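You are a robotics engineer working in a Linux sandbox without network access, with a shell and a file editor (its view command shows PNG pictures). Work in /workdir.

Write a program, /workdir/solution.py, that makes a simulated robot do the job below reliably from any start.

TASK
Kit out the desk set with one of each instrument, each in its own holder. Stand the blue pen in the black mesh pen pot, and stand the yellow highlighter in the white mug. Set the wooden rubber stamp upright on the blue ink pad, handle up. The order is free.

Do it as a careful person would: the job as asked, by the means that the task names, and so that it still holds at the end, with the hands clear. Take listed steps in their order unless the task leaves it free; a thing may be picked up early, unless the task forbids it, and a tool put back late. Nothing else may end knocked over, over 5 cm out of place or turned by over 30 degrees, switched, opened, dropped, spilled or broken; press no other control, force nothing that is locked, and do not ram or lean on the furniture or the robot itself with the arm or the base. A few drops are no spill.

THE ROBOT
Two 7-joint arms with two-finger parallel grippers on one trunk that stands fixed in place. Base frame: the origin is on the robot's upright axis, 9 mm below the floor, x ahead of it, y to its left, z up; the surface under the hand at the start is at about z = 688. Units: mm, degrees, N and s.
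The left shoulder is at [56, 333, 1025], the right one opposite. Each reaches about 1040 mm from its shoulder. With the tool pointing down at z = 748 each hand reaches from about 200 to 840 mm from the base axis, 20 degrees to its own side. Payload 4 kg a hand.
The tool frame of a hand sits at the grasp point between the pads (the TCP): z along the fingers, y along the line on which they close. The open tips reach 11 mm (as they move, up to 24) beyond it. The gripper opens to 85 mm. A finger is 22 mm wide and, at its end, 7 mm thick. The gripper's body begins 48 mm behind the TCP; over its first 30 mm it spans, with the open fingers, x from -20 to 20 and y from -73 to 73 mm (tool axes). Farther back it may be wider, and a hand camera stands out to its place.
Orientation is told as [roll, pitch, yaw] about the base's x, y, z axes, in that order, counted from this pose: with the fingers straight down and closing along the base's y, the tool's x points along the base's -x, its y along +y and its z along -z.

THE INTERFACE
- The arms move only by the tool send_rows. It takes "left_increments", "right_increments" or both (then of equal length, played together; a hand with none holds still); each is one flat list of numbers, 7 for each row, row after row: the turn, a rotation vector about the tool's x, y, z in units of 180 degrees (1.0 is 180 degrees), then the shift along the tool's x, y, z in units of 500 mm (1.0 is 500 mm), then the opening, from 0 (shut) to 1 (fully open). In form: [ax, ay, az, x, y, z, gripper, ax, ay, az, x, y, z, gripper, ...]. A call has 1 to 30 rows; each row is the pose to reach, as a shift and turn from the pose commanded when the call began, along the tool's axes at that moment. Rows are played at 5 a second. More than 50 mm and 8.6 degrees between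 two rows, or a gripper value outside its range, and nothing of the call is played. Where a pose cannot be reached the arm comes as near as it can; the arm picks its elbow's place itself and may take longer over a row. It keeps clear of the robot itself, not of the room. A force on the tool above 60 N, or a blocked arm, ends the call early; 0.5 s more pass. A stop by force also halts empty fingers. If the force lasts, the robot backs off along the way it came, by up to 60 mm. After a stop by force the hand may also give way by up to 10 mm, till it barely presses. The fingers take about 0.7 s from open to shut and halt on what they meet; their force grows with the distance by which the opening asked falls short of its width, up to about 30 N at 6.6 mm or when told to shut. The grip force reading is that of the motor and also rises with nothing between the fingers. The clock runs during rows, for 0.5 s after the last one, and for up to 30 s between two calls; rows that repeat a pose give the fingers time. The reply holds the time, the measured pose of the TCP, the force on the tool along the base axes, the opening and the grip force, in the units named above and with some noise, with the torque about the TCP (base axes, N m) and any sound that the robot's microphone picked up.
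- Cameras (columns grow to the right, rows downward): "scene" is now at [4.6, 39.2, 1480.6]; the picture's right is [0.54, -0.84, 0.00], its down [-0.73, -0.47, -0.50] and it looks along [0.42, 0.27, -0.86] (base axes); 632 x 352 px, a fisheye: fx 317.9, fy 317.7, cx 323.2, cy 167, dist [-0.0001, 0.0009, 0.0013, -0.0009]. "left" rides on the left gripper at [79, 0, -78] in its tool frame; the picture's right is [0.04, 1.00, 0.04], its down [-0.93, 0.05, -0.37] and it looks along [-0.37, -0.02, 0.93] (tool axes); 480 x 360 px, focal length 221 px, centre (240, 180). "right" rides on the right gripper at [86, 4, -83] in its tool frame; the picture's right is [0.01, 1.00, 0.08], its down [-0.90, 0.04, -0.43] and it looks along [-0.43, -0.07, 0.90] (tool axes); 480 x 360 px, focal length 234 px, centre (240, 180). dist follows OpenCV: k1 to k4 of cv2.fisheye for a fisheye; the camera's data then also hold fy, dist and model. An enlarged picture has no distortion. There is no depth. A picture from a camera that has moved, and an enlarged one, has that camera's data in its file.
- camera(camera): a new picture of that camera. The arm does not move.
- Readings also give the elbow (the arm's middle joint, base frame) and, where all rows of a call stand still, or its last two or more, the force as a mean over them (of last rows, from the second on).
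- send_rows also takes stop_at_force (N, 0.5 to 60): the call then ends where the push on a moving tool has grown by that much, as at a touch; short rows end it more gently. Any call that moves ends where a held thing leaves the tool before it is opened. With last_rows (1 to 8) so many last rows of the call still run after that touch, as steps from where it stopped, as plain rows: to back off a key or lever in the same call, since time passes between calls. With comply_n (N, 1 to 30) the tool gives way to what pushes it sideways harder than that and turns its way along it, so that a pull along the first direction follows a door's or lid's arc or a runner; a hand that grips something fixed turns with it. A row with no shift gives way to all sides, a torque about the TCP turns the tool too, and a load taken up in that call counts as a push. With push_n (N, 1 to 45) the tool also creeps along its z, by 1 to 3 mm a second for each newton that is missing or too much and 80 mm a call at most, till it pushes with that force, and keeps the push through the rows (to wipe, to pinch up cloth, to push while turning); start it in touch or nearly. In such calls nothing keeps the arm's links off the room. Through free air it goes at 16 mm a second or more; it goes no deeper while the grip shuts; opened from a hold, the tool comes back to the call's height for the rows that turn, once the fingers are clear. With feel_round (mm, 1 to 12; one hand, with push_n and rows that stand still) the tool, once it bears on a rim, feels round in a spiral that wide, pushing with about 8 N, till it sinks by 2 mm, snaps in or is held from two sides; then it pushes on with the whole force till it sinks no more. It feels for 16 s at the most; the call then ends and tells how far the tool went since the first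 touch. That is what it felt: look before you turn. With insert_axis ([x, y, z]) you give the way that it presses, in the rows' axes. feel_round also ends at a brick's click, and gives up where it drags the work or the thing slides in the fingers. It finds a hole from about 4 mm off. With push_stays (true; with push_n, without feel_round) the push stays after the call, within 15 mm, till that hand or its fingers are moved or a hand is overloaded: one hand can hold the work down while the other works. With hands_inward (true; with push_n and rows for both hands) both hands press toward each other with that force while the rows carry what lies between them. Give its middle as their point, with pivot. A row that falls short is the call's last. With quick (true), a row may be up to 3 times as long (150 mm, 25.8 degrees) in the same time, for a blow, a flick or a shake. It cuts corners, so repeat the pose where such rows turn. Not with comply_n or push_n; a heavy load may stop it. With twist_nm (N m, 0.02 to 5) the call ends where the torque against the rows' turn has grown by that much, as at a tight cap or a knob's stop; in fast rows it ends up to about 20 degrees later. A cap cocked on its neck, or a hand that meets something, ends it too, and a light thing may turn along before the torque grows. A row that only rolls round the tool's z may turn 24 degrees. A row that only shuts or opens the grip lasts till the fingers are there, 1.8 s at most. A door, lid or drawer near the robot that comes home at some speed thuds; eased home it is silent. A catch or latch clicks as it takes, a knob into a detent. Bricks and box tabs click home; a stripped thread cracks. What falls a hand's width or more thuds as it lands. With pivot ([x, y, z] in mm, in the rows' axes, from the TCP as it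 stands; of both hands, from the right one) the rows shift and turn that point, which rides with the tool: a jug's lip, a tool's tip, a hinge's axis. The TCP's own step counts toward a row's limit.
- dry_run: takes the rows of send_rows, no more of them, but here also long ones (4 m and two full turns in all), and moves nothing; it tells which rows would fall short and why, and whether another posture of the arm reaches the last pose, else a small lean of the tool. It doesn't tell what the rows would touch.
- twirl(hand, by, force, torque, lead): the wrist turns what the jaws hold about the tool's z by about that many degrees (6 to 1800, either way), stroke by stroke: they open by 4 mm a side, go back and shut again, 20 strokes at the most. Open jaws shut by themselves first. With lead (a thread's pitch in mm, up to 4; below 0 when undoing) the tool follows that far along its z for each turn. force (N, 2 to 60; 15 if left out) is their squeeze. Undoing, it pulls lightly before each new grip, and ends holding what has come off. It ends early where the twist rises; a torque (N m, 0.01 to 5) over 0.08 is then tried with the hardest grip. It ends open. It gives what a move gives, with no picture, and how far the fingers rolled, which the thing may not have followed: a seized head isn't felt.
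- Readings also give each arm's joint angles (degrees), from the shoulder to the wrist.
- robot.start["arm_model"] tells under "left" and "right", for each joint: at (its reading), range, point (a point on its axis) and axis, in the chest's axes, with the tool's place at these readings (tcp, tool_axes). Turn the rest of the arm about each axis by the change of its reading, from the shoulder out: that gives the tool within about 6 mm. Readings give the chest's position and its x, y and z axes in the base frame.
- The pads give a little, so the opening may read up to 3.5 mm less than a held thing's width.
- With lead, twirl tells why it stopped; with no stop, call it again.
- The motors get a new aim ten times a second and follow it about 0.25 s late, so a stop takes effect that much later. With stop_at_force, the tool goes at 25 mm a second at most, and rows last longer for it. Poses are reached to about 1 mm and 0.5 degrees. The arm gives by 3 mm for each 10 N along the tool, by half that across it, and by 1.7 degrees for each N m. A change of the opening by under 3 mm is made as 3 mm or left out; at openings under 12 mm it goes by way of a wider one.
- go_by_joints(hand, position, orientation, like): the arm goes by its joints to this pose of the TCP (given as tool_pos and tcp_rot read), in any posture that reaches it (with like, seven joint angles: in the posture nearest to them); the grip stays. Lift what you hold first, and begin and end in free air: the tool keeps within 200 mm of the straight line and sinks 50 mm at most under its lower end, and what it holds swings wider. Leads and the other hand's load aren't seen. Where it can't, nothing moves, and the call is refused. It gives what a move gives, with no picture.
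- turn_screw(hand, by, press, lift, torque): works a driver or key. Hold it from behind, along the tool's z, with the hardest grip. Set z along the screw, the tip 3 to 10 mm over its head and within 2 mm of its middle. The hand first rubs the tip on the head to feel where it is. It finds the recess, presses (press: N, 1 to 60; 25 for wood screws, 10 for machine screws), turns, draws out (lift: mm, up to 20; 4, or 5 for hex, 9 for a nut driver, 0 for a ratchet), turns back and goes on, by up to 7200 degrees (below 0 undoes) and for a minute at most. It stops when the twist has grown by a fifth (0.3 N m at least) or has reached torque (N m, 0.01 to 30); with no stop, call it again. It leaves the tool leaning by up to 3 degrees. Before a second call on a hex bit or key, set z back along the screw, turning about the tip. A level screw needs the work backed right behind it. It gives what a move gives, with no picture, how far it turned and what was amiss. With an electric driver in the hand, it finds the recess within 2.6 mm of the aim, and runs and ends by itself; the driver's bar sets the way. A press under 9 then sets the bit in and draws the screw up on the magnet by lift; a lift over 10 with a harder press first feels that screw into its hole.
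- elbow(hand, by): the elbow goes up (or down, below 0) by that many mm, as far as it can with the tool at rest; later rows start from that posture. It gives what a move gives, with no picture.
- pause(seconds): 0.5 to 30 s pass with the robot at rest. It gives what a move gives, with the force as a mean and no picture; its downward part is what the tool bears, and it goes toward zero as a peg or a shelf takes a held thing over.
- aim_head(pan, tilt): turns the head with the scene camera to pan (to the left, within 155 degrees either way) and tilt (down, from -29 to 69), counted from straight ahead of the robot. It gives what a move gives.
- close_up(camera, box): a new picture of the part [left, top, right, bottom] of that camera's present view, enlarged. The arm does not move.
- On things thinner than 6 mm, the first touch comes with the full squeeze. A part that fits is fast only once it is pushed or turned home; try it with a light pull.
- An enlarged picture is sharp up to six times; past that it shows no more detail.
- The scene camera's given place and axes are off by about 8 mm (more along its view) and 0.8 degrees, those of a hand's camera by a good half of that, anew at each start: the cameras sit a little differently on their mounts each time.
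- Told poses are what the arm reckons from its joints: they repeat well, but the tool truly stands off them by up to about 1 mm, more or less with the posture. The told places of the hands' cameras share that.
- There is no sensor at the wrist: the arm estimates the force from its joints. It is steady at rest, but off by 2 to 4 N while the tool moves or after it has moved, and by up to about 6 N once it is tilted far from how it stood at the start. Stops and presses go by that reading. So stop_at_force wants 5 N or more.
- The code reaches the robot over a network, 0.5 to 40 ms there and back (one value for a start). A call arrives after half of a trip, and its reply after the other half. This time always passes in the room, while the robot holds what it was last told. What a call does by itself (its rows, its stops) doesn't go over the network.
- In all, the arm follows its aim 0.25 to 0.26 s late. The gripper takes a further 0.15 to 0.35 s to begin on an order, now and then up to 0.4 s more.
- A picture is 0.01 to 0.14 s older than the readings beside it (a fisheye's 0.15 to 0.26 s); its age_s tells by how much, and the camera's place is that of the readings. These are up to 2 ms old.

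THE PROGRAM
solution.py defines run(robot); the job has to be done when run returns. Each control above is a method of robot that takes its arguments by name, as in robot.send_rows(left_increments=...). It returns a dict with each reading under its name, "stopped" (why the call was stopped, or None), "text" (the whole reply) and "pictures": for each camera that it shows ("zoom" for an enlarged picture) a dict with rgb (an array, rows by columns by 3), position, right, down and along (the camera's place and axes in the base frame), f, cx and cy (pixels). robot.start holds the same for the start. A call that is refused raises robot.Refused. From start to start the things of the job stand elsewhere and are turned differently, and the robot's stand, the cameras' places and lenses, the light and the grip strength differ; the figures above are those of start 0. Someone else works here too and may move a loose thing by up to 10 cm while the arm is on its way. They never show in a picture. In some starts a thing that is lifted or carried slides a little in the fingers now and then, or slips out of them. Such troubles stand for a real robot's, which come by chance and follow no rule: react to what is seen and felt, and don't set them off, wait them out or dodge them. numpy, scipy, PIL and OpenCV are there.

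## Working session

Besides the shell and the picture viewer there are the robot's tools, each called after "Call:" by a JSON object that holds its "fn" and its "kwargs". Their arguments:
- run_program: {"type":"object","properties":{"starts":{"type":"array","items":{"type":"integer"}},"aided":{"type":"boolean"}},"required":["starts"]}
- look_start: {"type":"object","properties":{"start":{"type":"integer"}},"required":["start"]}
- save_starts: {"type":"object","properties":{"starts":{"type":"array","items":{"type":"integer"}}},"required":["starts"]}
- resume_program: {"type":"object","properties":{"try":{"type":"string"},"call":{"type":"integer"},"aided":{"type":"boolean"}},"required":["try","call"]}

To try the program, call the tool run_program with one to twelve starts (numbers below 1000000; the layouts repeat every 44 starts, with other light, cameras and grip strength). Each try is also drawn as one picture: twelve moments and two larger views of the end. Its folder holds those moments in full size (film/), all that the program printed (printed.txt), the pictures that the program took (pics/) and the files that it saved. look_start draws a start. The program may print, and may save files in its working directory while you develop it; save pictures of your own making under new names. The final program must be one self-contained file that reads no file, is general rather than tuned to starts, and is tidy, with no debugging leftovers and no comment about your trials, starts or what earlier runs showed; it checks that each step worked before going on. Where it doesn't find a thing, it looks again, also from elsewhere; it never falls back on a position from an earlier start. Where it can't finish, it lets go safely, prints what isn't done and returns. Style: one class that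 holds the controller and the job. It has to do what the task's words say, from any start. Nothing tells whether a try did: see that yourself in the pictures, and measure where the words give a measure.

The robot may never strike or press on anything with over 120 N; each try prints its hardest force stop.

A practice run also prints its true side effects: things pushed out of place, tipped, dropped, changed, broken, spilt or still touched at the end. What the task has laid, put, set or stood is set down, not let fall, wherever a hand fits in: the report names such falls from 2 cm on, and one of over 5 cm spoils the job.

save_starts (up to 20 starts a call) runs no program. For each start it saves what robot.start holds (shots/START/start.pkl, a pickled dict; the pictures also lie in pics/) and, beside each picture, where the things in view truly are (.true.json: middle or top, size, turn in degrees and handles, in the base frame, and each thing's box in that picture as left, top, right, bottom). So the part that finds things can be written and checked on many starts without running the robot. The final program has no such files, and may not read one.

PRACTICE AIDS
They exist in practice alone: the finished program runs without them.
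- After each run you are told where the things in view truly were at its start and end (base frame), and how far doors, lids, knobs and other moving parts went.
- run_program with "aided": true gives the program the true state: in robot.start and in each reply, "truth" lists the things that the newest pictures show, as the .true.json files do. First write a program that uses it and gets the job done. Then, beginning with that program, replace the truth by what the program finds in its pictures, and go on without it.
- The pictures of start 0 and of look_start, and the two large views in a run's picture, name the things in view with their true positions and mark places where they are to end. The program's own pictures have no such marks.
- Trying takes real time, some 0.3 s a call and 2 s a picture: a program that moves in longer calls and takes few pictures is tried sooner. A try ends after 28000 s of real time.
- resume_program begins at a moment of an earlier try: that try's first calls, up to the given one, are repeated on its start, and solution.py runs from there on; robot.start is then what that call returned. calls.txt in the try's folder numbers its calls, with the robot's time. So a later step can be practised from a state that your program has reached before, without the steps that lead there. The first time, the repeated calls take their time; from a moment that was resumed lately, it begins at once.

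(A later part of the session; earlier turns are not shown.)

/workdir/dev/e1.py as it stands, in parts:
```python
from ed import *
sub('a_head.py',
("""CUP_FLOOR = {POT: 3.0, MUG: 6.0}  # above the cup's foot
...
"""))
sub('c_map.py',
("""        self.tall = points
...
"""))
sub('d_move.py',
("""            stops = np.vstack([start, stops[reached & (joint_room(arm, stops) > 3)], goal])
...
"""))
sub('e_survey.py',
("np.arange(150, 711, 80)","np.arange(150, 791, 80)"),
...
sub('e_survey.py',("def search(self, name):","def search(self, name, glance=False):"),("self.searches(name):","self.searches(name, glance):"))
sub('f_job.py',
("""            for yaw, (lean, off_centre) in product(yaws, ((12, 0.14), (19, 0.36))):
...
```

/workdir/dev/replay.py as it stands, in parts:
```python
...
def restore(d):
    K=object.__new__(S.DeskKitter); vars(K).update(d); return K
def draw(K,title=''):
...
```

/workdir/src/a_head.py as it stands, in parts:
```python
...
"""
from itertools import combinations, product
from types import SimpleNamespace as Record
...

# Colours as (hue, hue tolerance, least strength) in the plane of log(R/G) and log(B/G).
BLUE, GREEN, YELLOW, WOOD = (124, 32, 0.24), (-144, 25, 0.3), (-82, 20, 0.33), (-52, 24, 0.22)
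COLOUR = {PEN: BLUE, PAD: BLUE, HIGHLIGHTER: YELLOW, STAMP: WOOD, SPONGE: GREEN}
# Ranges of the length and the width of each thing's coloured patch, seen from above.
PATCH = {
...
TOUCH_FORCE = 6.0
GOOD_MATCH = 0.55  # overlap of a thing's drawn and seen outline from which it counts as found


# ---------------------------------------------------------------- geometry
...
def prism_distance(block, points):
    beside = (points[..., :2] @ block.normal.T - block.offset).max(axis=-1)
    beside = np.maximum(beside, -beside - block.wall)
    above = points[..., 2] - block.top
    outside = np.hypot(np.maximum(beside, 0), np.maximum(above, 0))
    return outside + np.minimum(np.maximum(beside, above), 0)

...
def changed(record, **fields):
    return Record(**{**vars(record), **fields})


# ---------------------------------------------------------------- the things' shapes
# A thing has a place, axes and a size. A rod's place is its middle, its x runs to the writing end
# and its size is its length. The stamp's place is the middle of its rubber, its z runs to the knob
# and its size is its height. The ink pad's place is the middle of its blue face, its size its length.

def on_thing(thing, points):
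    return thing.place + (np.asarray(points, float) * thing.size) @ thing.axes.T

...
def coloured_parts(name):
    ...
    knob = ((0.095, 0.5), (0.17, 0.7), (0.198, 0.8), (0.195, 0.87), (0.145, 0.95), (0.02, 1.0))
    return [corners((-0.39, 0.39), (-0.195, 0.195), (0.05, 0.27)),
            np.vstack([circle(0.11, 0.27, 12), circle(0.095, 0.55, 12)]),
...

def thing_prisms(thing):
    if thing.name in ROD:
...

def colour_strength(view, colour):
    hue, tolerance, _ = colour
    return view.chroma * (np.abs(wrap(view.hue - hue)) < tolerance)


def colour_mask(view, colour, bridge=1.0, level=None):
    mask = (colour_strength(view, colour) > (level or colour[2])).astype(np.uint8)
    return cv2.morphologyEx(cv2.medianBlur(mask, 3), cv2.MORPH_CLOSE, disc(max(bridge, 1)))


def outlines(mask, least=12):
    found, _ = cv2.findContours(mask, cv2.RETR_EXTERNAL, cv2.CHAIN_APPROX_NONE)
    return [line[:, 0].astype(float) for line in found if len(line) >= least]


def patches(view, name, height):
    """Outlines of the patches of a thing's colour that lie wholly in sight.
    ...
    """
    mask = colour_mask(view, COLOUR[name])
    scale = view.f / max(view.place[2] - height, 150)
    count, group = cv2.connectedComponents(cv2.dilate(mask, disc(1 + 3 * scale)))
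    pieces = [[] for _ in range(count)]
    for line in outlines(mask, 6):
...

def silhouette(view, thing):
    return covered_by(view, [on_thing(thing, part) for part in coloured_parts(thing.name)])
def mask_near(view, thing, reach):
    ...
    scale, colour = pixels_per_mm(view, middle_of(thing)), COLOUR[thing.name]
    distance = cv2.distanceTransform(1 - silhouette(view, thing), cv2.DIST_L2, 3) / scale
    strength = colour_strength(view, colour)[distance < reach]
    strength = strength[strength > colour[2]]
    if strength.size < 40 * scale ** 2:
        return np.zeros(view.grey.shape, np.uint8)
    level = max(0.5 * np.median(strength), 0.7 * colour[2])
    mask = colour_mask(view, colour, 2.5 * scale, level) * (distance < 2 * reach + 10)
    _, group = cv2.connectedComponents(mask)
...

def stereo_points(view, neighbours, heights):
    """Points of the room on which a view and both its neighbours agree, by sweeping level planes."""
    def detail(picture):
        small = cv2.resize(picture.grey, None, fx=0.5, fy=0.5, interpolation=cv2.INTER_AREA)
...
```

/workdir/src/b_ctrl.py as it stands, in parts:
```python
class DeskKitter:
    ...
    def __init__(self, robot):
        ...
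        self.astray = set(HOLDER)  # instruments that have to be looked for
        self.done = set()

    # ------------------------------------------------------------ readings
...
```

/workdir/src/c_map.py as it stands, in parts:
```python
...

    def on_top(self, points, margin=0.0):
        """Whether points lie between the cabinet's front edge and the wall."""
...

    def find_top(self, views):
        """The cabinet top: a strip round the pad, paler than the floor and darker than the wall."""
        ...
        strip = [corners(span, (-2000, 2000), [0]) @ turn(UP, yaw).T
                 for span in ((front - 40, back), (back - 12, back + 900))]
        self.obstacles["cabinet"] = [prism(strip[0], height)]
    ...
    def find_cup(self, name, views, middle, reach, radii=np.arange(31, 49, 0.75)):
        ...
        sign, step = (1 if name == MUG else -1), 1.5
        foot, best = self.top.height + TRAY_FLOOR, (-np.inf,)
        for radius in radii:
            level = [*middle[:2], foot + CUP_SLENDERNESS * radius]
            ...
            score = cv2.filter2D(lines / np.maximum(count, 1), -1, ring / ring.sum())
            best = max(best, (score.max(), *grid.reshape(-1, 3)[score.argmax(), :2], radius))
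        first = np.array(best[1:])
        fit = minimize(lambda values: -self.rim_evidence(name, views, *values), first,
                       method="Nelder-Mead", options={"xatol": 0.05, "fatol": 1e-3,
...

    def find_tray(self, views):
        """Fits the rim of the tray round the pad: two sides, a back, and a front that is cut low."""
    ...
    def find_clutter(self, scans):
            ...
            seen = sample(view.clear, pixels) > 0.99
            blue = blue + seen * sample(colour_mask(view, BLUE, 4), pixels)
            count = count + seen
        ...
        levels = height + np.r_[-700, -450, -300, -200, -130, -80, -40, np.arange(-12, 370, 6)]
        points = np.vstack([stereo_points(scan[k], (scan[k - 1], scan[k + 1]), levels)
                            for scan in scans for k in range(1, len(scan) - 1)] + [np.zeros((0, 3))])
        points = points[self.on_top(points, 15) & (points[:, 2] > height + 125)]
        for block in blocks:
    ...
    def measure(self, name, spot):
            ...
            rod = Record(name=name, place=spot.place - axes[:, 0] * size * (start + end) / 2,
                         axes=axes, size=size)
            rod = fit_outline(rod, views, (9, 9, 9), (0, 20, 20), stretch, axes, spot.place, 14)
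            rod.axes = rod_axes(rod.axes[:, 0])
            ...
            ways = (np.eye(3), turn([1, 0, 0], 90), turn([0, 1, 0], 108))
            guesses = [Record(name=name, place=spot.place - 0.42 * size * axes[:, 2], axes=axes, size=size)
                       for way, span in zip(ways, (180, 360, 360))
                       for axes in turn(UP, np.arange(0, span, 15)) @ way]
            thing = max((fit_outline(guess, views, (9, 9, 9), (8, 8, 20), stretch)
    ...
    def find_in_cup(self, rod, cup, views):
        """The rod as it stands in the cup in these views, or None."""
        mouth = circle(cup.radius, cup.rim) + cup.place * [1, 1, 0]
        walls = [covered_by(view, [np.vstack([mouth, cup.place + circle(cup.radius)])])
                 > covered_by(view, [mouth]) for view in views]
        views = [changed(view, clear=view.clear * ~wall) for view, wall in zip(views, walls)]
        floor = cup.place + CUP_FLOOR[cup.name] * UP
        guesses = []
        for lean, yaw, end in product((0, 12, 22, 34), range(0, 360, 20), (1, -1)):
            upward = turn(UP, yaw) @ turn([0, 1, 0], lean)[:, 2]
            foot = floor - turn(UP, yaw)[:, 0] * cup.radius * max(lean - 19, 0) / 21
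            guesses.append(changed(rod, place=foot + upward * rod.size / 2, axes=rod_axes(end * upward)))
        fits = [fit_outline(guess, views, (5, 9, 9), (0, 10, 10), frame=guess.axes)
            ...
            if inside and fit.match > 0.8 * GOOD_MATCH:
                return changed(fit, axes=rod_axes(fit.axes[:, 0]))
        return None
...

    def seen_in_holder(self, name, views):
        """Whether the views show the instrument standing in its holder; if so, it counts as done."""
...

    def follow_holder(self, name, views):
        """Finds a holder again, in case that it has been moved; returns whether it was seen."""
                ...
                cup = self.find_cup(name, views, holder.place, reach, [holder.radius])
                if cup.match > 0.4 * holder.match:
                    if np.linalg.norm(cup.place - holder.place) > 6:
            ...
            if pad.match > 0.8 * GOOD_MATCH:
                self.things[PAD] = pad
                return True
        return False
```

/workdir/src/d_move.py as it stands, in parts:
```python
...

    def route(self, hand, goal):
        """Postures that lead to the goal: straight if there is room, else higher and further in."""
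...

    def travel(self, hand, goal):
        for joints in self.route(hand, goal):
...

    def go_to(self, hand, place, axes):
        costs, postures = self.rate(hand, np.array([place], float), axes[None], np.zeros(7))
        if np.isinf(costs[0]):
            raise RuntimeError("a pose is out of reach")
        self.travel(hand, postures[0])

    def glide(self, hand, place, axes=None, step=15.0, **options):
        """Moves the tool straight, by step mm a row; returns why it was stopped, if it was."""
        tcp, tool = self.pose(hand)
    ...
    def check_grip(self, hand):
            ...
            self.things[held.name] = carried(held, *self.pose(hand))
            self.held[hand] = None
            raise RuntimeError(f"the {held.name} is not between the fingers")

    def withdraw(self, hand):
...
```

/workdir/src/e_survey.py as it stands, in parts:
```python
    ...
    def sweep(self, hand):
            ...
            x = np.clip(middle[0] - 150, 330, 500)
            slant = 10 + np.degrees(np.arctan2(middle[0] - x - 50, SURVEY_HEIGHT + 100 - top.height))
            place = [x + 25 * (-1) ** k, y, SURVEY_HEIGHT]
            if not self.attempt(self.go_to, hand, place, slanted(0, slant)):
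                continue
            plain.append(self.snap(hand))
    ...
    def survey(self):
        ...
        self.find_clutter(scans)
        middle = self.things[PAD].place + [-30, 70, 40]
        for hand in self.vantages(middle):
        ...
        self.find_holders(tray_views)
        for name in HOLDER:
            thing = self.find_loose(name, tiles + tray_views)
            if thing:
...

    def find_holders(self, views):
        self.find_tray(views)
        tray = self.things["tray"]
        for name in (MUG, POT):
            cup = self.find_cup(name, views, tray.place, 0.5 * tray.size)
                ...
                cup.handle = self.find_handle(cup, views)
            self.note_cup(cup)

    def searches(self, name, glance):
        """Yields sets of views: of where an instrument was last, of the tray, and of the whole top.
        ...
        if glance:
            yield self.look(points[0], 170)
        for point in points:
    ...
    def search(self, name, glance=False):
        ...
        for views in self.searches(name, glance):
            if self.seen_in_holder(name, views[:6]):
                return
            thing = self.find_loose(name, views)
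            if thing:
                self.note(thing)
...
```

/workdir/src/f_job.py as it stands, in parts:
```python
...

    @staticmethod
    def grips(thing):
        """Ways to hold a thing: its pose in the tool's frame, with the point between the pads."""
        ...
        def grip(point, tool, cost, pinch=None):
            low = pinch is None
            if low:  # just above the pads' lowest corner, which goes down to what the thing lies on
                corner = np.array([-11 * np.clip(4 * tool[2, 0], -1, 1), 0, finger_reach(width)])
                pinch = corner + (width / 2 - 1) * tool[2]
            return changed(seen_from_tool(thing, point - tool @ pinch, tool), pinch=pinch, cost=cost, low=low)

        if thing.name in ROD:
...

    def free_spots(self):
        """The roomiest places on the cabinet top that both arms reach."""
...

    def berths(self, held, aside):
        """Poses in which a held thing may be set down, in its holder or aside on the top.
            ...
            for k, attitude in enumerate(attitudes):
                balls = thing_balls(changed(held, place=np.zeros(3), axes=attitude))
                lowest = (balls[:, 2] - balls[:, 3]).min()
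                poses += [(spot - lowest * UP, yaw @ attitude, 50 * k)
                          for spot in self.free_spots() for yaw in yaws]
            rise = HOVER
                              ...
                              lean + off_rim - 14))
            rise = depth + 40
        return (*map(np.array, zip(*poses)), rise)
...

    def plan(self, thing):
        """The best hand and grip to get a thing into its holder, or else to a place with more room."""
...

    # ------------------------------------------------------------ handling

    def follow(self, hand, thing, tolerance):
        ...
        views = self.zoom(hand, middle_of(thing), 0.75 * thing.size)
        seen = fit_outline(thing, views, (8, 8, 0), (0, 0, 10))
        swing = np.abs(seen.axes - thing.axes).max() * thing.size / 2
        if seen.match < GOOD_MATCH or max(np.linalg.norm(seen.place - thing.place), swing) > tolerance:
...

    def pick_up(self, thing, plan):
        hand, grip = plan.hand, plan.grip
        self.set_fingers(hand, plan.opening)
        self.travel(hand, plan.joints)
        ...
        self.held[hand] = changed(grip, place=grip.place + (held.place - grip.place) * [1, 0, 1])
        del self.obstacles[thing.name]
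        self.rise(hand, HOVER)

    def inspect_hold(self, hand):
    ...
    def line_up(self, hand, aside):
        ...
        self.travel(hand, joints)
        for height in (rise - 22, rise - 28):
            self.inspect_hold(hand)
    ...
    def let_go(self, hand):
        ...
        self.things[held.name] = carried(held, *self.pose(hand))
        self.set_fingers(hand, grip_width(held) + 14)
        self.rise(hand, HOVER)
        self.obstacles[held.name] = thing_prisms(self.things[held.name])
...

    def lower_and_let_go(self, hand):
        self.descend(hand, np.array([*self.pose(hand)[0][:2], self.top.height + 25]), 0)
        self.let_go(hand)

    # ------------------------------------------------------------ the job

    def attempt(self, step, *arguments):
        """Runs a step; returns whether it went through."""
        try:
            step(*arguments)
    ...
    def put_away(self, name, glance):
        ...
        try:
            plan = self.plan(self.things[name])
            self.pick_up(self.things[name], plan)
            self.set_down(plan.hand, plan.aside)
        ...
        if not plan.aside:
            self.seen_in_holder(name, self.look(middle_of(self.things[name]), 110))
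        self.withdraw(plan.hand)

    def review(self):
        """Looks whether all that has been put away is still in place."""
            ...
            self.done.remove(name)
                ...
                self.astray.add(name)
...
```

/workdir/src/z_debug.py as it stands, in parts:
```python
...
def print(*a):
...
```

```bash
cd /workdir/dev && cp -r ../src /workdir/dev/src_016 && cat > e2.py <<'E'
from ed import *
sub('a_head.py',
("from itertools import","from collections import Counter\nfrom itertools import"),
("""# Colours as (hue, hue tolerance, least strength) in the plane of log(R/G) and log(B/G).
BLUE, GREEN, YELLOW, WOOD = (124, 32, 0.24), (-144, 25, 0.3), (-82, 20, 0.33), (-52, 24, 0.22)
COLOUR = {PEN: BLUE, PAD: BLUE, HIGHLIGHTER: YELLOW, STAMP: WOOD, SPONGE: GREEN}
""","""# Colours in the plane of log(R/G) and log(B/G), with the widest ring or label that interrupts them.
BLUE = Record(hue=124, tolerance=32, least=0.24, gap=5)
GREEN = Record(hue=-144, tolerance=25, least=0.3, gap=5)
YELLOW = Record(hue=-82, tolerance=20, least=0.33, gap=5)
WOOD_AND_RUBBER = Record(hue=-27, tolerance=49, least=0.22, gap=15)
COLOUR = {PEN: BLUE, PAD: BLUE, HIGHLIGHTER: YELLOW, STAMP: WOOD_AND_RUBBER, SPONGE: GREEN}
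"""),
("(-0.195, 0.195), (0.05, 0.27))","(-0.195, 0.195), (0.02, 0.27))"),
("""    beside = (points[..., :2] @ block.normal.T - block.offset).max(axis=-1)
""","""    beside = block.normal @ points[..., :2].reshape(-1, 2).T - block.offset[:, None]
    beside = beside.max(axis=0).reshape(points.shape[:-1])
"""),
("""    outside = np.hypot(np.maximum(beside, 0), np.maximum(above, 0))
""","""    outside = np.sqrt(np.maximum(beside, 0) ** 2 + np.maximum(above, 0) ** 2)
"""),
("""    mask = colour_mask(view, COLOUR[name])
    scale = view.f / max(view.place[2] - height, 150)
""","""    scale = view.f / max(view.place[2] - height, 150)
    mask = colour_mask(view, COLOUR[name], 0.7 * scale)
"""),
("strength > colour[2]]","strength > colour.least]"),
("0.7 * colour[2])","0.7 * colour.least)"),
("colour_mask(view, colour, 2.5 * scale, level)","colour_mask(view, colour, scale, level)"),
("""def silhouette(view, thing):""",'''def over_rim(view, cup):
    """The view of a cup's inside: what the near wall hides is marked as hidden."""
    mouth = circle(cup.radius, cup.rim) + cup.place * [1, 1, 0]
    whole = np.vstack([mouth, cup.place + circle(cup.radius)])
    return changed(view, clear=view.clear * (covered_by(view, [whole]) <= covered_by(view, [mouth])))


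def silhouette(view, thing):'''),
("""def thing_prisms(thing):""",'''def underside(thing):
    balls = thing_balls(thing)
    return (balls[:, 2] - balls[:, 3]).min()


def pushed(thing, point, shift):
    """About where a thing that lies on a table ends when one point of it is pushed along."""
    middle, inertia = middle_of(thing), thing.size ** 2 / 12
    lever = np.cross(point - middle, unit(shift))[2]
    share = inertia / (inertia + lever ** 2)
    spin = turn(UP, np.degrees(np.arctan(np.linalg.norm(shift) * share * lever / inertia)))
    place = middle + spin @ (thing.place - middle) + share * shift
    return changed(thing, place=place, axes=spin @ thing.axes)


def thing_prisms(thing):'''),
('''def stereo_points(view, neighbours, heights):
    """Points of the room on which a view and both its neighbours agree, by sweeping level planes."""
''','''def stereo_points(view, neighbours, heights):
    """Points of the room on which a view and both its neighbours agree, by sweeping level planes."""
'''))
cut('a_head.py',"def colour_strength","def outlines",'''def colour_strength(view, colour):
    return view.chroma * (np.abs(wrap(view.hue - colour.hue)) < colour.tolerance)


def distance_from(mask):
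    return cv2.distanceTransform((mask == 0).astype(np.uint8), cv2.DIST_L2, 5)


def colour_mask(view, colour, scale, level=None):
    """The pixels of a colour, with its gaps closed; scale is in pixels per mm."""
    mask = (colour_strength(view, colour) > (level or colour.least)).astype(np.uint8)
    bridge = max(scale * colour.gap / 2, 1)
    return (distance_from(distance_from(cv2.medianBlur(mask, 3)) > bridge) > bridge).astype(np.uint8)


''')
sub('a_head.py',("cv2.distanceTransform(1 - silhouette(view, thing), cv2.DIST_L2, 3) / scale","distance_from(silhouette(view, thing)) / scale"))
sub('b_ctrl.py',("""        self.done = set()
""","""        self.fallen = set()  # instruments that slipped and have not been set down since
        self.done = set()
        self.tried = Counter()  # how often each grip has been used
"""))
cut('c_map.py',"    def on_top(","    def find_top",'''    def from_front(self, points):
        return points @ turn(UP, self.top.yaw)[:, 0] - self.top.front

    def on_top(self, points, margin=0.0):
        """Whether points lie between the cabinet's front edge and the wall."""
        depth = self.from_front(points)
        return (depth > margin) & (depth < self.top.back - self.top.front - margin)

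    def in_tray(self, points, margin=0.0):
        tray = self.things["tray"]
        half = tray.size * np.array([0.5, TRAY_WIDTH / 2])
        return (np.abs((points - tray.place) @ tray.axes)[..., :2] < half - margin).all(axis=-1)

''')
sub('c_map.py',
("(back - 12, back + 900)","(back - 6, back + 900)"),
("""        foot, best = self.top.height + TRAY_FLOOR, (-np.inf,)
""","""        foot, guesses = self.top.height + TRAY_FLOOR, []
"""),
("""            best = max(best, (score.max(), *grid.reshape(-1, 3)[score.argmax(), :2], radius))
        first = np.array(best[1:])
""","""            for allowed in (self.in_tray(grid, radius - 10), self.on_top(grid, 2 * radius)):
                cell = np.where(allowed, score, -9).argmax()
                guesses.append(np.r_[grid.reshape(-1, 3)[cell, :2], radius])
        first = max(guesses, key=lambda guess: self.rim_evidence(name, views, *guess))
"""),
("colour_mask(view, BLUE, 4)","colour_mask(view, BLUE, 1.6)"),
("""        points = np.vstack([stereo_points(scan[k], (scan[k - 1], scan[k + 1]), levels)
                            for scan in scans for k in range(1, len(scan) - 1)] + [np.zeros((0, 3))])
""","""        points = np.zeros((0, 3))
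        for scan in scans:
            for before, view, after in zip(scan, scan[1:], scan[2:]):
                found = stereo_points(view, (before, after), levels)
                behind = onto_level(view, project(view, found), height)
                points = np.vstack([points, found[self.from_front(behind) > 15]])
"""),
("""        mouth = circle(cup.radius, cup.rim) + cup.place * [1, 1, 0]
        walls = [covered_by(view, [np.vstack([mouth, cup.place + circle(cup.radius)])])
                 > covered_by(view, [mouth]) for view in views]
        views = [changed(view, clear=view.clear * ~wall) for view, wall in zip(views, walls)]
""","""        views = [over_rim(view, cup) for view in views]
"""),
("product((0, 12, 22, 34), range(0, 360, 20), (1, -1))","product((0, 11, 19, 27, 34), range(0, 360, 20), (1, -1))"),
("""            foot = floor - turn(UP, yaw)[:, 0] * cup.radius * max(lean - 19, 0) / 21
""","""            foot = floor - turn(UP, yaw)[:, 0] * cup.radius * (lean and lean - 17) / 22
"""),
("return changed(fit, axes=rod_axes(fit.axes[:, 0]))","return changed(fit, axes=rod_axes(fit.axes[:, 0]), cup=cup)"),
("                         axes=axes, size=size)\n            rod = fit","                         axes=axes, size=size, cup=None)\n            rod = fit"),
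("""[Record(name=name, place=spot.place - 0.42 * size * axes[:, 2], axes=axes, size=size)
""","""[Record(name=name, place=spot.place - 0.42 * size * axes[:, 2], axes=axes,
                              size=size, cup=None)
"""),
("if cup.match > 0.4 * holder.match:","if cup.match > max(0.4 * holder.match, CLEAR_RIM):"),
("""                self.things[PAD] = pad
""","""                self.note_pad(pad)
"""),
("""    def find_tray(self, views):""",'''    def note_pad(self, pad):
        """The pad's lid lies open towards the tray's front."""
        lid = np.sign(pad.axes[:, 1] @ self.things["tray"].axes[:, 0])
        tin = on_thing(pad, corners((-0.54, 0.54), (-0.36 * lid, 1.08 * lid), [0]))
        self.things[PAD], self.obstacles[PAD] = pad, [prism(tin, pad.place[2] + 2)]

    def find_tray(self, views):'''))
sub('a_head.py',("""it counts as found
""","""it counts as found
CLEAR_RIM = 0.19  # the same for the contrast along a cup's rim
"""))
cut('c_map.py',"    def seen_in_holder","    def follow_holder",'''    def find_in_holder(self, name, holder, views):
        """The instrument as it stands in or on a holder in these views, or None."""
        thing, holder = self.things.get(name), self.things[holder]
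        views = [view for view in views if shows(view, holder.place + 70 * UP)[0]]
        views = sorted(views, key=lambda view: -pixels_per_mm(view, holder.place))[:4]
        if thing is None or len(views) < 2:
            return None
        return self.find_in_cup(thing, holder, views) if name in ROD else self.find_on_pad(thing, views)

    def seen_in_place(self, name, views):
        """Whether the views show the instrument in its own holder.

        It then counts as done, unless it fell there: in that case it is first set down anew.
        """
        found = self.find_in_holder(name, HOLDER[name], views)
        if found:
            self.note(found)
            if name in self.fallen:
                self.fallen.remove(name)
            else:
                self.done.add(name)
        return found is not None

''')
cut('d_move.py',"    def route(","    def travel",'''    def exposure(self, hand, joints):
        """How badly a slip would end in each posture: worse from high up, by the edge, over the tray."""
        tcp, tool, _, _ = forward(self.arms[hand], joints)
        load = tcp + tool @ middle_of(self.held[hand])
        return (load[:, 2] - self.top.height + 3 * np.maximum(130 - self.from_front(load), 0)
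                + 120 * self.in_tray(load, -20))

    def rate_way(self, hand, ends, line, balls):
        """A way between two postures with the TCP's stops at the points of line, and its costs."""
        arm = self.arms[hand]
        stops, reached = refine_joints(arm, np.linspace(*ends, len(line)), line)
        sound = reached & (joint_room(arm, stops) > 3) & (np.abs(stops[:, 5]) > 10)
        stops = np.vstack([ends[0], stops[sound], ends[1]])
        legs = np.abs(np.diff(stops, axis=0)).max(axis=1)
        path = np.vstack([np.linspace(stops[k], stops[k + 1], 2 + int(leg / 4))
                          for k, leg in enumerate(legs)])
        room = self.arm_clearance(hand, path, balls)
        wanted = np.min(room[[0, -1]] - 3 + np.abs(path[:, None] - ends).max(axis=2) / 2, axis=1)
        risk = 20000 * max((1 / np.maximum(room, 1) - 1 / np.clip(wanted, 1, 40)).max(), 0)
        if room.min() < min(8, room[0] - 2, room[-1] - 2):
            risk = np.inf
        effort = legs.sum() + 5 * np.maximum(legs - 50, 0).sum()
        if self.held[hand]:
            effort += self.exposure(hand, path).sum() / 40
        return Record(line=line, stops=stops[1:][legs > 0.3], risk=risk, cost=risk + effort)

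    def route(self, hand, goal):
        """Postures that lead to the goal: straight if there is room, else higher and further in.

        With a load, the stops are then shifted about by trial to keep it low and over the cabinet.
        """
        arm, ends, held = self.arms[hand], np.array([self.joints(hand), goal]), self.held[hand]
        balls = hand_balls(arm, self.gap(hand))
        balls = np.vstack([balls, thing_balls(held)]) if held else balls
        here, there = forward(arm, ends)[0]
        legs = max(np.ptp(ends, axis=0).max() / 45, np.linalg.norm(there - here) / 200)
        ways = []
        for pull, lift in sorted(product((0, 0.4, 0.9), (0, 50, 100, 160, 230, 310, 400)),
                                 key=lambda detour: 400 * detour[0] + detour[1]):
            line = np.linspace(here, there, int(max(legs, 3 * pull)) + 2)
            line[:, 2] = np.maximum(line[:, 2], line[:, 2].min() + lift)
            line[1:-1, :2] += pull * ([380, 150 * SIDE[hand]] - line[1:-1, :2])
            ways.append(self.rate_way(hand, ends, line, balls))
            if ways[-1].risk == 0:
                break
        best = cheapest(ways, "there is no clear way for the arm")
        for k in range(25 * len(best.line) if held else 0):
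            line = best.line.copy()
            line[k % len(line)] += self.random.normal([0, 0, -25], 30)
            best = cheapest([best, self.rate_way(hand, ends, line, balls)])
        return best.stops

''')
sub('b_ctrl.py',("""has been used
""","""has been used
        self.random = np.random.default_rng(0)
"""))
sub('a_head.py',("""    return Record(**{**vars(record), **fields})
""","""    return Record(**{**vars(record), **fields})


def cheapest(options, failure=None):
    \"\"\"The option with the least cost; an infinite cost means that it can't be done.\"\"\"
    options = [option for option in options if np.isfinite(option.cost)]
    if not options:
        raise RuntimeError(failure)
    return min(options, key=lambda option: option.cost)
"""))
cut('d_move.py',"    def go_to(","    def glide",'''    def go_to(self, hand, place, axes):
        """Travels to a pose, if it is in reach; returns whether it was."""
        costs, postures = self.rate(hand, np.array([place], float), axes[None], np.zeros(7))
        if np.isfinite(costs[0]):
            self.travel(hand, postures[0])
        return np.isfinite(costs[0])

''')
sub('d_move.py',("""            self.held[hand] = None
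""","""            self.held[hand] = None
            self.fallen.add(held.name)
"""),("is not between the fingers","has slipped from the fingers"))
sub('e_survey.py',
("""            place = [x + 25 * (-1) ** k, y, SURVEY_HEIGHT]
            if not self.attempt(self.go_to, hand, place, slanted(0, slant)):
""","""            if not self.go_to(hand, [x + 25 * (-1) ** k, y, SURVEY_HEIGHT], slanted(0, slant)):
"""),
("slant = 10 + np","slant = 17 + np"),
("self.look(points[0], 170)","self.look(points[0], 200)"))
cut('e_survey.py',"        middle = self.things[PAD].place + [-30, 70, 40]","        for name in HOLDER:\n            thing = self.find_loose",'''        for offset in ([-30, 70, 40], [-70, 150, 40], [-30, -70, 40]):
            middle = self.things[PAD].place + offset
            for hand in self.vantages(middle):
                pad_views += self.zoom(hand, self.things[PAD].place, 70)
                tray_views += self.zoom(hand, middle, 200)
            adjust()
            if self.find_holders(tray_views):
                break
        else:
            raise RuntimeError("the mug or the pen pot is nowhere to be seen")
''')
sub('e_survey.py',("""    def find_holders(self, views):
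""","""    def find_holders(self, views):
        \"\"\"Maps the tray with the pad and the cups; returns whether both cups were clearly seen.\"\"\"
"""),
("""        tray = self.things["tray"]
        for name in (MUG""","""        self.note_pad(self.things[PAD])
        tray = self.things["tray"]
        for name in (MUG"""),
("""            self.note_cup(cup)
""","""            self.note_cup(cup)
        return min(self.things[MUG].match, self.things[POT].match) > CLEAR_RIM
"""),
("""            if self.seen_in_holder(name, views[:6]):
                return
            thing = self.find_loose(name, views)
""","""            if self.seen_in_place(name, views):
                return
            thing = name in ROD and self.find_in_holder(name, MUG if name == PEN else POT, views)
            thing = thing or self.find_loose(name, views)
"""))
sub('f_job.py',
("""    @staticmethod
    def grips(thing):""","""    def grips(self, thing):"""),
("""            low = pinch is None
            if low:  # just""","""            low = point[2] < self.top.height + 45
            if pinch is None:  # just"""),
("""            return changed(seen_from_tool(thing, point - tool @ pinch, tool), pinch=pinch, cost=cost, low=low)
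""","""            held = seen_from_tool(thing, point - tool @ pinch, tool)
            return changed(held, pinch=pinch, cost=cost, low=low, cup=None)
"""),
("""                balls = thing_balls(changed(held, place=np.zeros(3), axes=attitude))
                lowest = (balls[:, 2] - balls[:, 3]).min()
""","""                lowest = underside(changed(held, place=np.zeros(3), axes=attitude))
"""),
("for spot in self.free_spots() for","for spot in self.free_spots(self.things[held.name].place) for"),
("self.seen_in_holder(name, self.look(middle_of(self.things[name]), 110))\n        self.with","self.seen_in_place(name, self.look(middle_of(self.things[name]), 110))\n        self.with"),
("if not self.seen_in_holder","if not self.seen_in_place"),
("rise = depth + 40","rise = depth + 36"),("(rise - 22, rise - 28)","(rise - 18, rise - 24)"),
("""        seen = fit_outline(thing, views, (8, 8, 0), (0, 0, 10))
""","""        views = [over_rim(view, thing.cup) if thing.cup else view for view in views]
        seen = fit_outline(thing, views, (8, 8, 0), (0, 0, 10))
"""),
("""        del self.obstacles[thing.name]
        self.rise(hand, HOVER)
""","""        del self.obstacles[thing.name]
        self.rise(hand, plan.rise)
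"""),
("""        self.set_fingers(hand, grip_width(held) + 14)
""","""        self.fallen.discard(held.name)
        self.set_fingers(hand, grip_width(held) + 14)
"""))
cut('f_job.py',"    def free_spots","    def berths",'''    def free_spots(self, near):
        """The roomiest places on the cabinet top that both arms reach, not far from a point."""
        top = self.top
        middle = turn(UP, top.yaw) @ [(top.front + top.back) / 2, 0, top.height]
        spots = level_grid(middle, top.yaw, (top.back - top.front) / 2 - 110, 480, 40).reshape(-1, 3)
        room = np.minimum(self.clearance(spots[:, None] + 5 * UP, 0, ["cabinet"]), 130)
        distance = cdist(spots[:, :2], [[480, 0], near[:2]]).sum(axis=1)
        return spots[np.argsort(0.08 * distance - room * ~self.in_tray(spots))[:3]]

''')
cut('f_job.py',"    def plan(","    # ------------------------------------------------------------ handling",'''    def grip_poses(self, thing):
        grips = self.grips(thing)
        poses = [tool_poses(grip, thing.place, thing.axes) for grip in grips]
        return (grips, *map(np.array, zip(*poses)))

    def plan(self, thing):
        """The best hand and grip to get a thing into its holder, or else to a place with more room.

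        Returns None if no grip is possible.
        """
        (grips, places, axes), plans = self.grip_poses(thing), []
        extra = np.array([grip.cost for grip in grips])
        rise = thing.cup.rim - thing.cup.place[2] + 25 if thing.cup else HOVER
        for aside, slack, hand in product((False, True), (22, 11), SIDE):
            penalty = 30 * aside + (22 - slack) / 2
            if any(plan.cost < penalty + 20 for plan in plans) and penalty:
                continue
            opening = grip_width(thing) + slack
            costs, postures = self.rate(hand, places, axes, np.zeros(7), opening, rise,
                                        self.under(thing) + [thing.name])
            costs += [3 * self.tried[thing.name, hand, k] for k in range(len(grips))]
            index = np.flatnonzero(np.isfinite(costs) & (aside | (extra < 30)))
            if len(index):
                total = costs[index] + (0 if aside else extra[index]) + penalty
                total += self.rate_berths(hand, [grips[k] for k in index], postures[index], aside)[0]
                best = index[total.argmin()]
                plans.append(Record(cost=total.min(), hand=hand, number=best, grip=grips[best],
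                                    opening=opening, joints=postures[best], rise=rise, aside=aside))
        return cheapest(plans) if any(np.isfinite(plan.cost) for plan in plans) else None

    def under(self, thing):
        """The obstacles on which a thing rests: the ink pad, or none."""
        return [PAD] if prism_distance(self.obstacles[PAD][0], middle_of(thing) * [1, 1, 0]) < 0 else []

    def openness(self, thing):
        """A score for how freely a thing lies: room for the best grip, and room round about."""
        _, places, axes = self.grip_poses(thing)
        room = self.hand_clearance("left", places, axes, grip_width(thing) + 11, [thing.name])
        balls, skip = thing_balls(thing), ["cabinet", thing.name]
        around = np.minimum(self.clearance(balls[:, None, :3], balls[:, 3:], skip), 100)
        edge = min(self.from_front(balls[:, :3]).min() - 80, 0)
        return min(room.max(), 15) + around.mean() / 5 + min(around.min(), 0) + edge / 2

    def plan_nudge(self, thing):
        """A push with the shut fingers that gives the hands more room at a thing."""
        lying_stamp = thing.name == STAMP and thing.axes[2, 2] < 0.8
        spine, pushes = thing.axes[:, 2 if lying_stamp else 0], []
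        contacts = [(0, -0.45), (180, 0.45), *product((90, -90), (0, -0.2, 0.2, -0.42, 0.42))]
        for (yaw, share), stroke in product(contacts, (30, 65)):
            way = turn(UP, heading(spine) + yaw)[:, 0]
            point = middle_of(thing) + share * thing.size * spine
            score = self.openness(pushed(thing, point, stroke * way)) - 10 * abs(share)
            if score > self.openness(thing) - 5:
                pushes.append(Record(score=score, way=way, point=point, stroke=stroke))
        for push in sorted(pushes, key=lambda push: -push.score):
            ways = list(product((0, 14, 26, 38, -20), (0, -25, 25), range(0, 360, 30)))
            axes = np.array([turn(np.cross(UP, push.way), lean) @ turn(push.way, tilt)
                             @ slanted(heading(push.way) + yaw, 0) for lean, tilt, yaw in ways])
            tips = corners((-8, 8), (-3.5, 3.5), [finger_reach(0) - 3]) @ axes.transpose(0, 2, 1)
            toes = np.column_stack([tips[..., :2].mean(axis=1), tips[..., 2].min(axis=1) - 3.5])
            extra = np.abs(ways)[:, :2] @ [1 / 3, 1 / 8]
            options = []
            for hand, run_up in product(SIDE, (19, 25, 33, 45, 60)):
                starts = [*push.point[:2], underside(thing)] - run_up * push.way - toes
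                shift = (run_up - 14 + push.stroke) * push.way
                costs, postures = self.rate(hand, starts, axes, np.zeros(7), 0, HOVER, self.under(thing))
                index = np.flatnonzero(np.isfinite(costs))
                for share in (0.35, 0.7, 1) if len(index) else ():
                    costs[index] += self.rate(hand, starts[index] + share * shift, axes[index], postures[index],
                                              0, HOVER, self.under(thing) + [thing.name])[0] / 3
                best = (costs + extra).argmin()
                options.append(Record(cost=(costs + extra)[best], hand=hand, joints=postures[best],
                                      start=starts[best], axes=axes[best], shift=shift))
            if any(np.isfinite(option.cost) for option in options):
                return cheapest(options)
        raise RuntimeError(f"no hand can get at the {thing.name}")

''')
sub('f_job.py',("""    def pick_up(self, thing, plan):
        hand, grip = plan.hand, plan.grip
""",'''    def nudge(self, thing):
        """Pushes a thing along the top, away from what keeps the hands from it."""
        push = self.plan_nudge(thing)
        hand = push.hand
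        self.set_fingers(hand, 0)
        self.travel(hand, push.joints)
        self.glide(hand, push.start + 40 * UP, push.axes, step=5, stop_at_force=2 * TOUCH_FORCE)
        if self.descend(hand, push.start, 12) > 7:
            raise RuntimeError(f"something is in the fingers' way at the {thing.name}")
        self.rise(hand, 2)
        self.glide(hand, self.pose(hand)[0] + push.shift, step=4, stop_at_force=2 * TOUCH_FORCE)
        self.rise(hand, HOVER)
        self.withdraw(hand)

    def pick_up(self, thing, plan):
        hand, grip = plan.hand, plan.grip
        self.tried[thing.name, hand, plan.number] += 1
'''))
cut('f_job.py',"    def lower_and_let_go","    # ------------------------------------------------------------ the job",'''    def lower_and_let_go(self, hand):
        """The last resort: takes the thing over a free spot as it is held, and lowers it by touch."""
        spot = self.free_spots(self.pose(hand)[0])[0]
        for place in (self.pose(hand)[0], spot):
            self.glide(hand, np.array([*place[:2], spot[2] + 260]), stop_at_force=2 * TOUCH_FORCE)
        self.descend(hand, np.array([*self.pose(hand)[0][:2], spot[2] + 25]), 0)
        self.let_go(hand)

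''')
cut('f_job.py',"        try:\n            plan = self.plan","    def review",'''        thing = self.things[name]
        try:
            plan = self.plan(thing)
            if plan is None:
                self.nudge(thing)
                return
            self.pick_up(thing, plan)
            self.set_down(plan.hand, plan.aside)
        finally:
            self.astray.add(name)
        if not plan.aside:
            self.seen_in_place(name, self.look(middle_of(self.things[name]), 110))
        self.withdraw(plan.hand)

''')
sub('z_debug.py',("round(t['yaw'] - o['yaw']))","round(t.get('yaw', 0) - o.get('yaw', 0)))"),
("""tap('plan', lambda K, r, t: f""","""tap('plan_nudge', lambda K, r, t: f"{r.hand} {r.cost:.0f} start {r.start} shift {r.shift} z {r.axes[:, 2]} x {r.axes[:, 0]}")
tap('plan', lambda K, r, t: t.name + ' NONE' if r is None else f"""),
("""    if str(a[0]).startswith(('Setback', 'NOT', 'Trace')): builtins.print(str(a[0])[-300:])""","""    if str(a[0]).startswith(('NOT', 'Trace')): builtins.print(str(a[0])[-300:])
    if str(a[0]).startswith('Setback'): SB[a[0][9:]] += 1"""),
("DBG = open","SB = Counter()\nDBG = open"),
("    print('calls'","    if SB: builtins.print(dict(SB))\n    print('calls'"))
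E
python3 e2.py && ./mk.sh && cat > t8.py <<'E'
from replay import *
for d in sys.argv[1:]:
    K,V=views_of(d,b=123); T=V[-1].T
    scans=[[v for v in V if v.plain and v.camera==c][2:11] for c in S.SIDE]; last=scans[1][-1].i
    K.find_clutter(scans); W=[v for v in V if v.i>last+3][1:]; W=W[1::2][:4]
    ok=K.find_holders(W)
    print(d,len(W),[int(b.top-K.top.height) for b in K.obstacles['clutter']],ok,(K.things['pen pot'].place-T['pen pot']['centre'])[:2],round(K.things['pen pot'].match,2),end=' ')
    tiles=[v for v in V if not v.plain and v.i>scans[0][0].i]
    for n in S.HOLDER:
        K.things.pop(n,None); t=K.find_loose(n,tiles)
        if t: K.note(t); u=T['rubber stamp' if n=='stamp' else n]; print(n[:3],S.middle_of(t)-u['centre'],f"{t.match:.2f} {t.size-max(u['size']):.0f}",end=' ')
    print(); K.readings={k:v for k,v in K.readings.items() if k!='pictures'}; K.readings=pickle.load(open('/workdir/maps/'+d.split('start')[1]+'.pkl','rb'))['readings']; pickle.dump(state(K),open('/workdir/maps/'+d.split('start')[1]+'.pkl','wb')); del K,V,W,scans,tiles
E
sed -i 's/    K=object.__new__(S.DeskKitter); vars(K).update(d); return K/    K=object.__new__(S.DeskKitter); vars(K).update(fallen=set(),tried=S.Counter(),random=np.random.default_rng(0)); vars(K).update(d)\n    for t in K.things.values(): vars(t).setdefault("cup",None)\n    K.note_pad(K.things["ink pad"]); return K/' replay.py; python3 t8.py 016_start{7,9,10,11,12,13,14,15,16,17,18,19}
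```

```text
1869 solution.py
016_start7 4 [355, 35, 284] True [ 2.1 -0.3] 0.47 sta [-0.9  2.2 -0.5] 0.90 2 hig [-0.1  1.7 -1.2] 0.95 -2 pen [-1.   0.6 -1.1] 0.86 -0 
016_start9 4 [355, 31, 302] True [ 2.  -1.3] 0.51 sta [0.1 0.3 0.5] 0.90 -4 hig [-0.5 -0.6  2.1] 0.91 -2 pen [2.1 1.5 1.8] 0.88 -1 
016_start10 4 [355, 33, 320] True [-0.1 -0.5] 0.48 sta [ 0.5 -1.8 -0.1] 0.88 -2 hig [-0.6 -0.6  0.9] 0.93 -1 pen [0.4 1.1 1.1] 0.92 -0 
016_start11 4 [355, 31, 254] True [1.4 2.9] 0.26 sta [-1.7 -1.4  4.8] 0.90 -1 hig [-0.4  1.8 -7.5] 0.91 2 pen [-1.1 -1.4  5.6] 0.90 -2 
016_start12 4 [355, 27, 266] True [ 0.1 -1.1] 0.44 sta [-0.9 -0.4  1.6] 0.91 -1 hig [-1.3 -1.   2.2] 0.92 -3 pen [-1.1 -2.3  2.5] 0.85 -1 
016_start13 4 [354, 33, 295] True [ 0.8 -0.5] 0.44 sta [ 0.2 -0.4  1.4] 0.91 -1 hig [-1.1  0.1  1.8] 0.93 -2 pen [ 0.1 -1.8  1.9] 0.87 -0 
016_start14 4 [354, 35, 307] True [ 2.1 -1.7] 0.42 sta [-0.9  0.3  2.4] 0.87 1 hig [1.  0.6 1.3] 0.94 -2 pen [-3.4  0.7  1.5] 0.93 -5 
016_start15 4 [355, 35, 308] True [1.3 0. ] 0.46 hig [-0.2 -1.2  0.7] 0.91 -2 pen [ 1.4 -0.3  0.1] 0.85 -5 
016_start16 4 [355, 29, 278] True [ 2.3 -1.5] 0.46 sta [ 1.  -0.8  1.5] 0.87 0 hig [-0.7 -0.5 -0. ] 0.93 -3 pen [ 0.4 -1.6  0.8] 0.81 -1 
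016_start17 4 [355, 36, 314] True [ 3.1 -0.9] 0.38 sta [-0.5  0.8  1.3] 0.86 2 hig [1.1 1.2 0.4] 0.92 -0 pen [ 1.   0.6 -0.2] 0.81 0 
016_start18 4 [355, 34, 302] True [ 0.1 -0.1] 0.35 sta [-1.8 -0.9  0.9] 0.92 -2 hig [-1.3 -1.5  1.5] 0.90 -3 pen [0.3 1.  1.8] 0.89 -0 
016_start19 4 [355, 32, 290] True [ 2.4 -2.3] 0.38 sta [0.6 0.5 2.6] 0.87 0 hig [-0.3  0.6  1.8] 0.94 -3 pen [-1.4 -1.3  1.7] 0.91 -1 
```

```bash
cd /workdir/dev && cat > t7.py <<'E'
from replay import *
def setq(K,h,q,gap):
    p,R,_,_=S.forward(K.arms[h],q); K.readings=dict(K.readings); K.readings.update({h+'_joint angles':q,h+'_tool_pos':p[0],h+'_finger_gap':gap,h+'_tcp_rot':S.Rotation.from_matrix(R[0]@S.FINGERS_DOWN).as_euler('xyz',degrees=True)})
def load(k): return restore(pickle.load(open(f'/workdir/maps/{k}.pkl','rb')))
if __name__=='__main__':
  for k in sys.argv[1:]:
    K=load(k); r0=K.readings
    if k=='14': K.things['pen'].place[:2]=674,356; K.note(K.things['pen'])
    for n in S.HOLDER:
        if n not in K.things: continue
        t=time.time(); K.readings=r0; p=K.plan(K.things[n]); t1=time.time()-t
        if p is None:
            try: r=K.plan_nudge(K.things[n]); print(k,n,'NUDGE',r.hand,round(r.cost),r.start-K.things[n].place,r.shift,r.axes[:,2],r.axes[:,0],f'{time.time()-t:.1f}s')
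            except RuntimeError as e: print(k,e,f'{time.time()-t:.1f}s')
            continue
        c,b,q=K.rate_berths(p.hand,[p.grip],[p.joints],p.aside); K.obstacles.pop(n); setq(K,p.hand,p.joints,S.grip_width(p.grip)); K.held[p.hand]=p.grip
        t=time.time(); s=K.route(p.hand,q[0]); K.held[p.hand]=None; P=S.forward(K.arms[p.hand],np.vstack([p.joints,s]))[0]-[0,0,K.top.height]
        print(k,f"{n[:3]} {p.hand[0]} {p.cost:.0f} {'ASIDE' if p.aside else ''} {t1:.1f}s {time.time()-t:.1f}s",' '.join('%d,%d,%d'%tuple(x) for x in P))
E
python3 t7.py 14 16 17 19
```

```text
14 sta l 13  2.0s 0.4s 409,330,145 372,348,154 466,143,237 582,-3,185 562,-25,162
14 hig r 32  1.6s 0.5s 471,-404,101 446,-425,115 529,-252,130 503,-71,240 569,129,261 569,129,246
14 pen NUDGE left 44 [14.7 11.9 20.3] [-74.5 -14.8   0. ] [ 0.5 -0.3 -0.8] [-0.9 -0.2 -0.4] 0.9s
16 sta l 13  1.9s 0.3s 520,129,139 517,102,177 480,-87,217 404,-195,141 471,-203,156
16 hig r 39  1.4s 0.6s 350,-414,101 355,-466,137 449,-380,207 476,-237,191 527,-87,255 509,-55,229
16 pen r 24  1.3s 0.4s 450,130,102 443,164,75 528,110,304 409,-29,276 408,-37,267
17 sta r 15  1.8s 0.5s 450,317,147 463,267,130 463,148,214 513,-40,219 574,-237,232 533,-217,164
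17 highlighter NUDGE right 49 [ 22.1 -14.2  16.6] [-51.4  66.4   0. ] [-0.1 -0.6 -0.8] [-0.6  0.7 -0.4] 0.6s
17 pen l 23  1.0s 0.4s 591,204,102 579,211,97 525,107,336 434,-48,273 445,-40,274
19 sta r 12  2.0s 0.4s 321,293,143 357,274,125 429,248,224 539,104,226 606,-57,191 587,-25,160
19 hig r 31  2.0s 0.6s 535,-292,101 573,-247,95 517,-271,144 571,-38,255 562,136,261 562,136,254
19 pen l 21  1.1s 0.4s 515,417,101 481,388,99 620,269,237 448,71,309 449,88,284
```

```bash
cd /workdir/dev && python3 - <<'E'
from ed import *
sub('d_move.py',("self.exposure(hand, path).sum() / 40\n","self.exposure(hand, path)\n"),
("range(25 * len","range(70 * len"))
cut('d_move.py',"    def exposure","    def rate_way",'''    def exposure(self, hand, path):
        """How badly a slip on a path would end: worse from high up, by the edge, over the tray."""
        tcp, tool, _, _ = forward(self.arms[hand], path)
        load = tcp + tool @ middle_of(self.held[hand])
        harm = (load[:, 2] - self.top.height + 3 * np.maximum(130 - self.from_front(load), 0)
                + 80 * self.in_tray(load, -20))
        steps = np.linalg.norm(np.gradient(np.hstack([load, 2 * path]), axis=0), axis=1)
        return harm @ steps / 300

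''')
E
python3 t7.py 16 17 19; cat > t10.py <<'E'
from t7 import *
from collections import Counter
rng=np.random.default_rng(int(sys.argv[1])); out=[]; C=Counter()
for k in sys.argv[2:]:
    K=load(k); base={n:K.things[n] for n in S.HOLDER}
    for n in S.HOLDER: K.obstacles.pop(n)
    im=draw(K,k); px=lambda P:np.round(np.c_[960-np.array(P)[:,1],1000-np.array(P)[:,0]]/3).astype(np.int32); cnt=0
    while cnt<45:
        n=list(S.HOLDER)[cnt%3]; R=S.turn(S.UP,rng.uniform(0,360))@(S.turn([1,0,0],90) if n=='stamp' else np.eye(3))
        t=S.changed(base[n],place=np.r_[rng.uniform(200,950),rng.uniform(-650,550),0],axes=R)
        tray=bool(K.in_tray(t.place)); t.place[2]=K.top.height+3.7*tray-S.underside(t); b=S.thing_balls(t)
        if not K.on_top(b[:,:3],5).all() or K.clearance(b[:,:3],b[:,3],['cabinet'])<0: continue
        cnt+=1; K.note(t); p=K.plan(t)
        if p: r='aside' if p.aside else 'ok'
        else:
            try: K.plan_nudge(t); r='nudge'
            except RuntimeError: r='none'
        K.obstacles.pop(n); C[n[:3],'tray' if tray else 'top',r]+=1
        col={'ok':(0,160,0),'aside':(255,120,0),'nudge':(0,170,255),'none':(255,0,255)}[r]
        for q in S.thing_prisms(t): cv2.fillPoly(im,[px(q.outline)],col)
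    out.append(im)
mont(out,3,f'm{sys.argv[1]}.png'); print(sorted(C.items()))
E
(OMP_NUM_THREADS=1 timeout 560 python3 t10.py 1 9 12 13 & OMP_NUM_THREADS=1 timeout 560 python3 t10.py 2 16 17 19; wait)
```

```text
16 sta l 13  2.0s 0.9s 520,129,139 513,97,183 465,-85,204 461,-135,180 471,-203,156
16 hig r 39  1.5s 1.7s 350,-414,101 376,-348,159 456,-232,185 473,-157,232 518,-57,237 509,-55,229
16 pen r 24  1.4s 1.1s 450,130,102 465,144,81 436,20,288 421,-31,274 408,-37,267
17 sta r 15  1.9s 1.5s 450,317,147 423,299,129 456,156,126 476,-14,235 533,-147,216 533,-217,164
17 highlighter NUDGE right 49 [ 22.1 -14.2  16.6] [-51.4  66.4   0. ] [-0.1 -0.6 -0.8] [-0.6  0.7 -0.4] 0.7s
17 pen l 23  1.1s 1.1s 591,204,102 584,206,98 521,127,174 437,-2,295 445,-40,274
19 sta r 12  2.0s 1.4s 321,293,143 350,285,140 475,219,189 522,128,227 561,34,215 587,-25,160
19 hig r 31  2.1s 1.6s 535,-292,101 542,-254,118 579,-137,144 609,25,257 562,136,261 562,136,254
19 pen l 21  1.0s 1.1s 515,417,101 502,381,82 502,268,232 472,144,290 449,88,284
[(('hig', 'top', 'aside'), 5), (('hig', 'top', 'none'), 2), (('hig', 'top', 'nudge'), 5), (('hig', 'top', 'ok'), 33), (('pen', 'top', 'aside'), 4), (('pen', 'top', 'none'), 2), (('pen', 'top', 'nudge'), 2), (('pen', 'top', 'ok'), 37), (('sta', 'top', 'aside'), 13), (('sta', 'top', 'none'), 2), (('sta', 'top', 'nudge'), 6), (('sta', 'top', 'ok'), 24)]
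[(('hig', 'top', 'aside'), 2), (('hig', 'top', 'none'), 3), (('hig', 'top', 'nudge'), 5), (('hig', 'top', 'ok'), 35), (('pen', 'top', 'aside'), 5), (('pen', 'top', 'none'), 2), (('pen', 'top', 'nudge'), 6), (('pen', 'top', 'ok'), 31), (('pen', 'tray', 'none'), 1), (('sta', 'top', 'aside'), 23), (('sta', 'top', 'none'), 1), (('sta', 'top', 'nudge'), 7), (('sta', 'top', 'ok'), 12), (('sta', 'tray', 'none'), 2)]
```

```bash
cd /workdir/dev && python3 mont.py m3.png 1 0.9 m1.png m2.png
```

```text
(no output)
```

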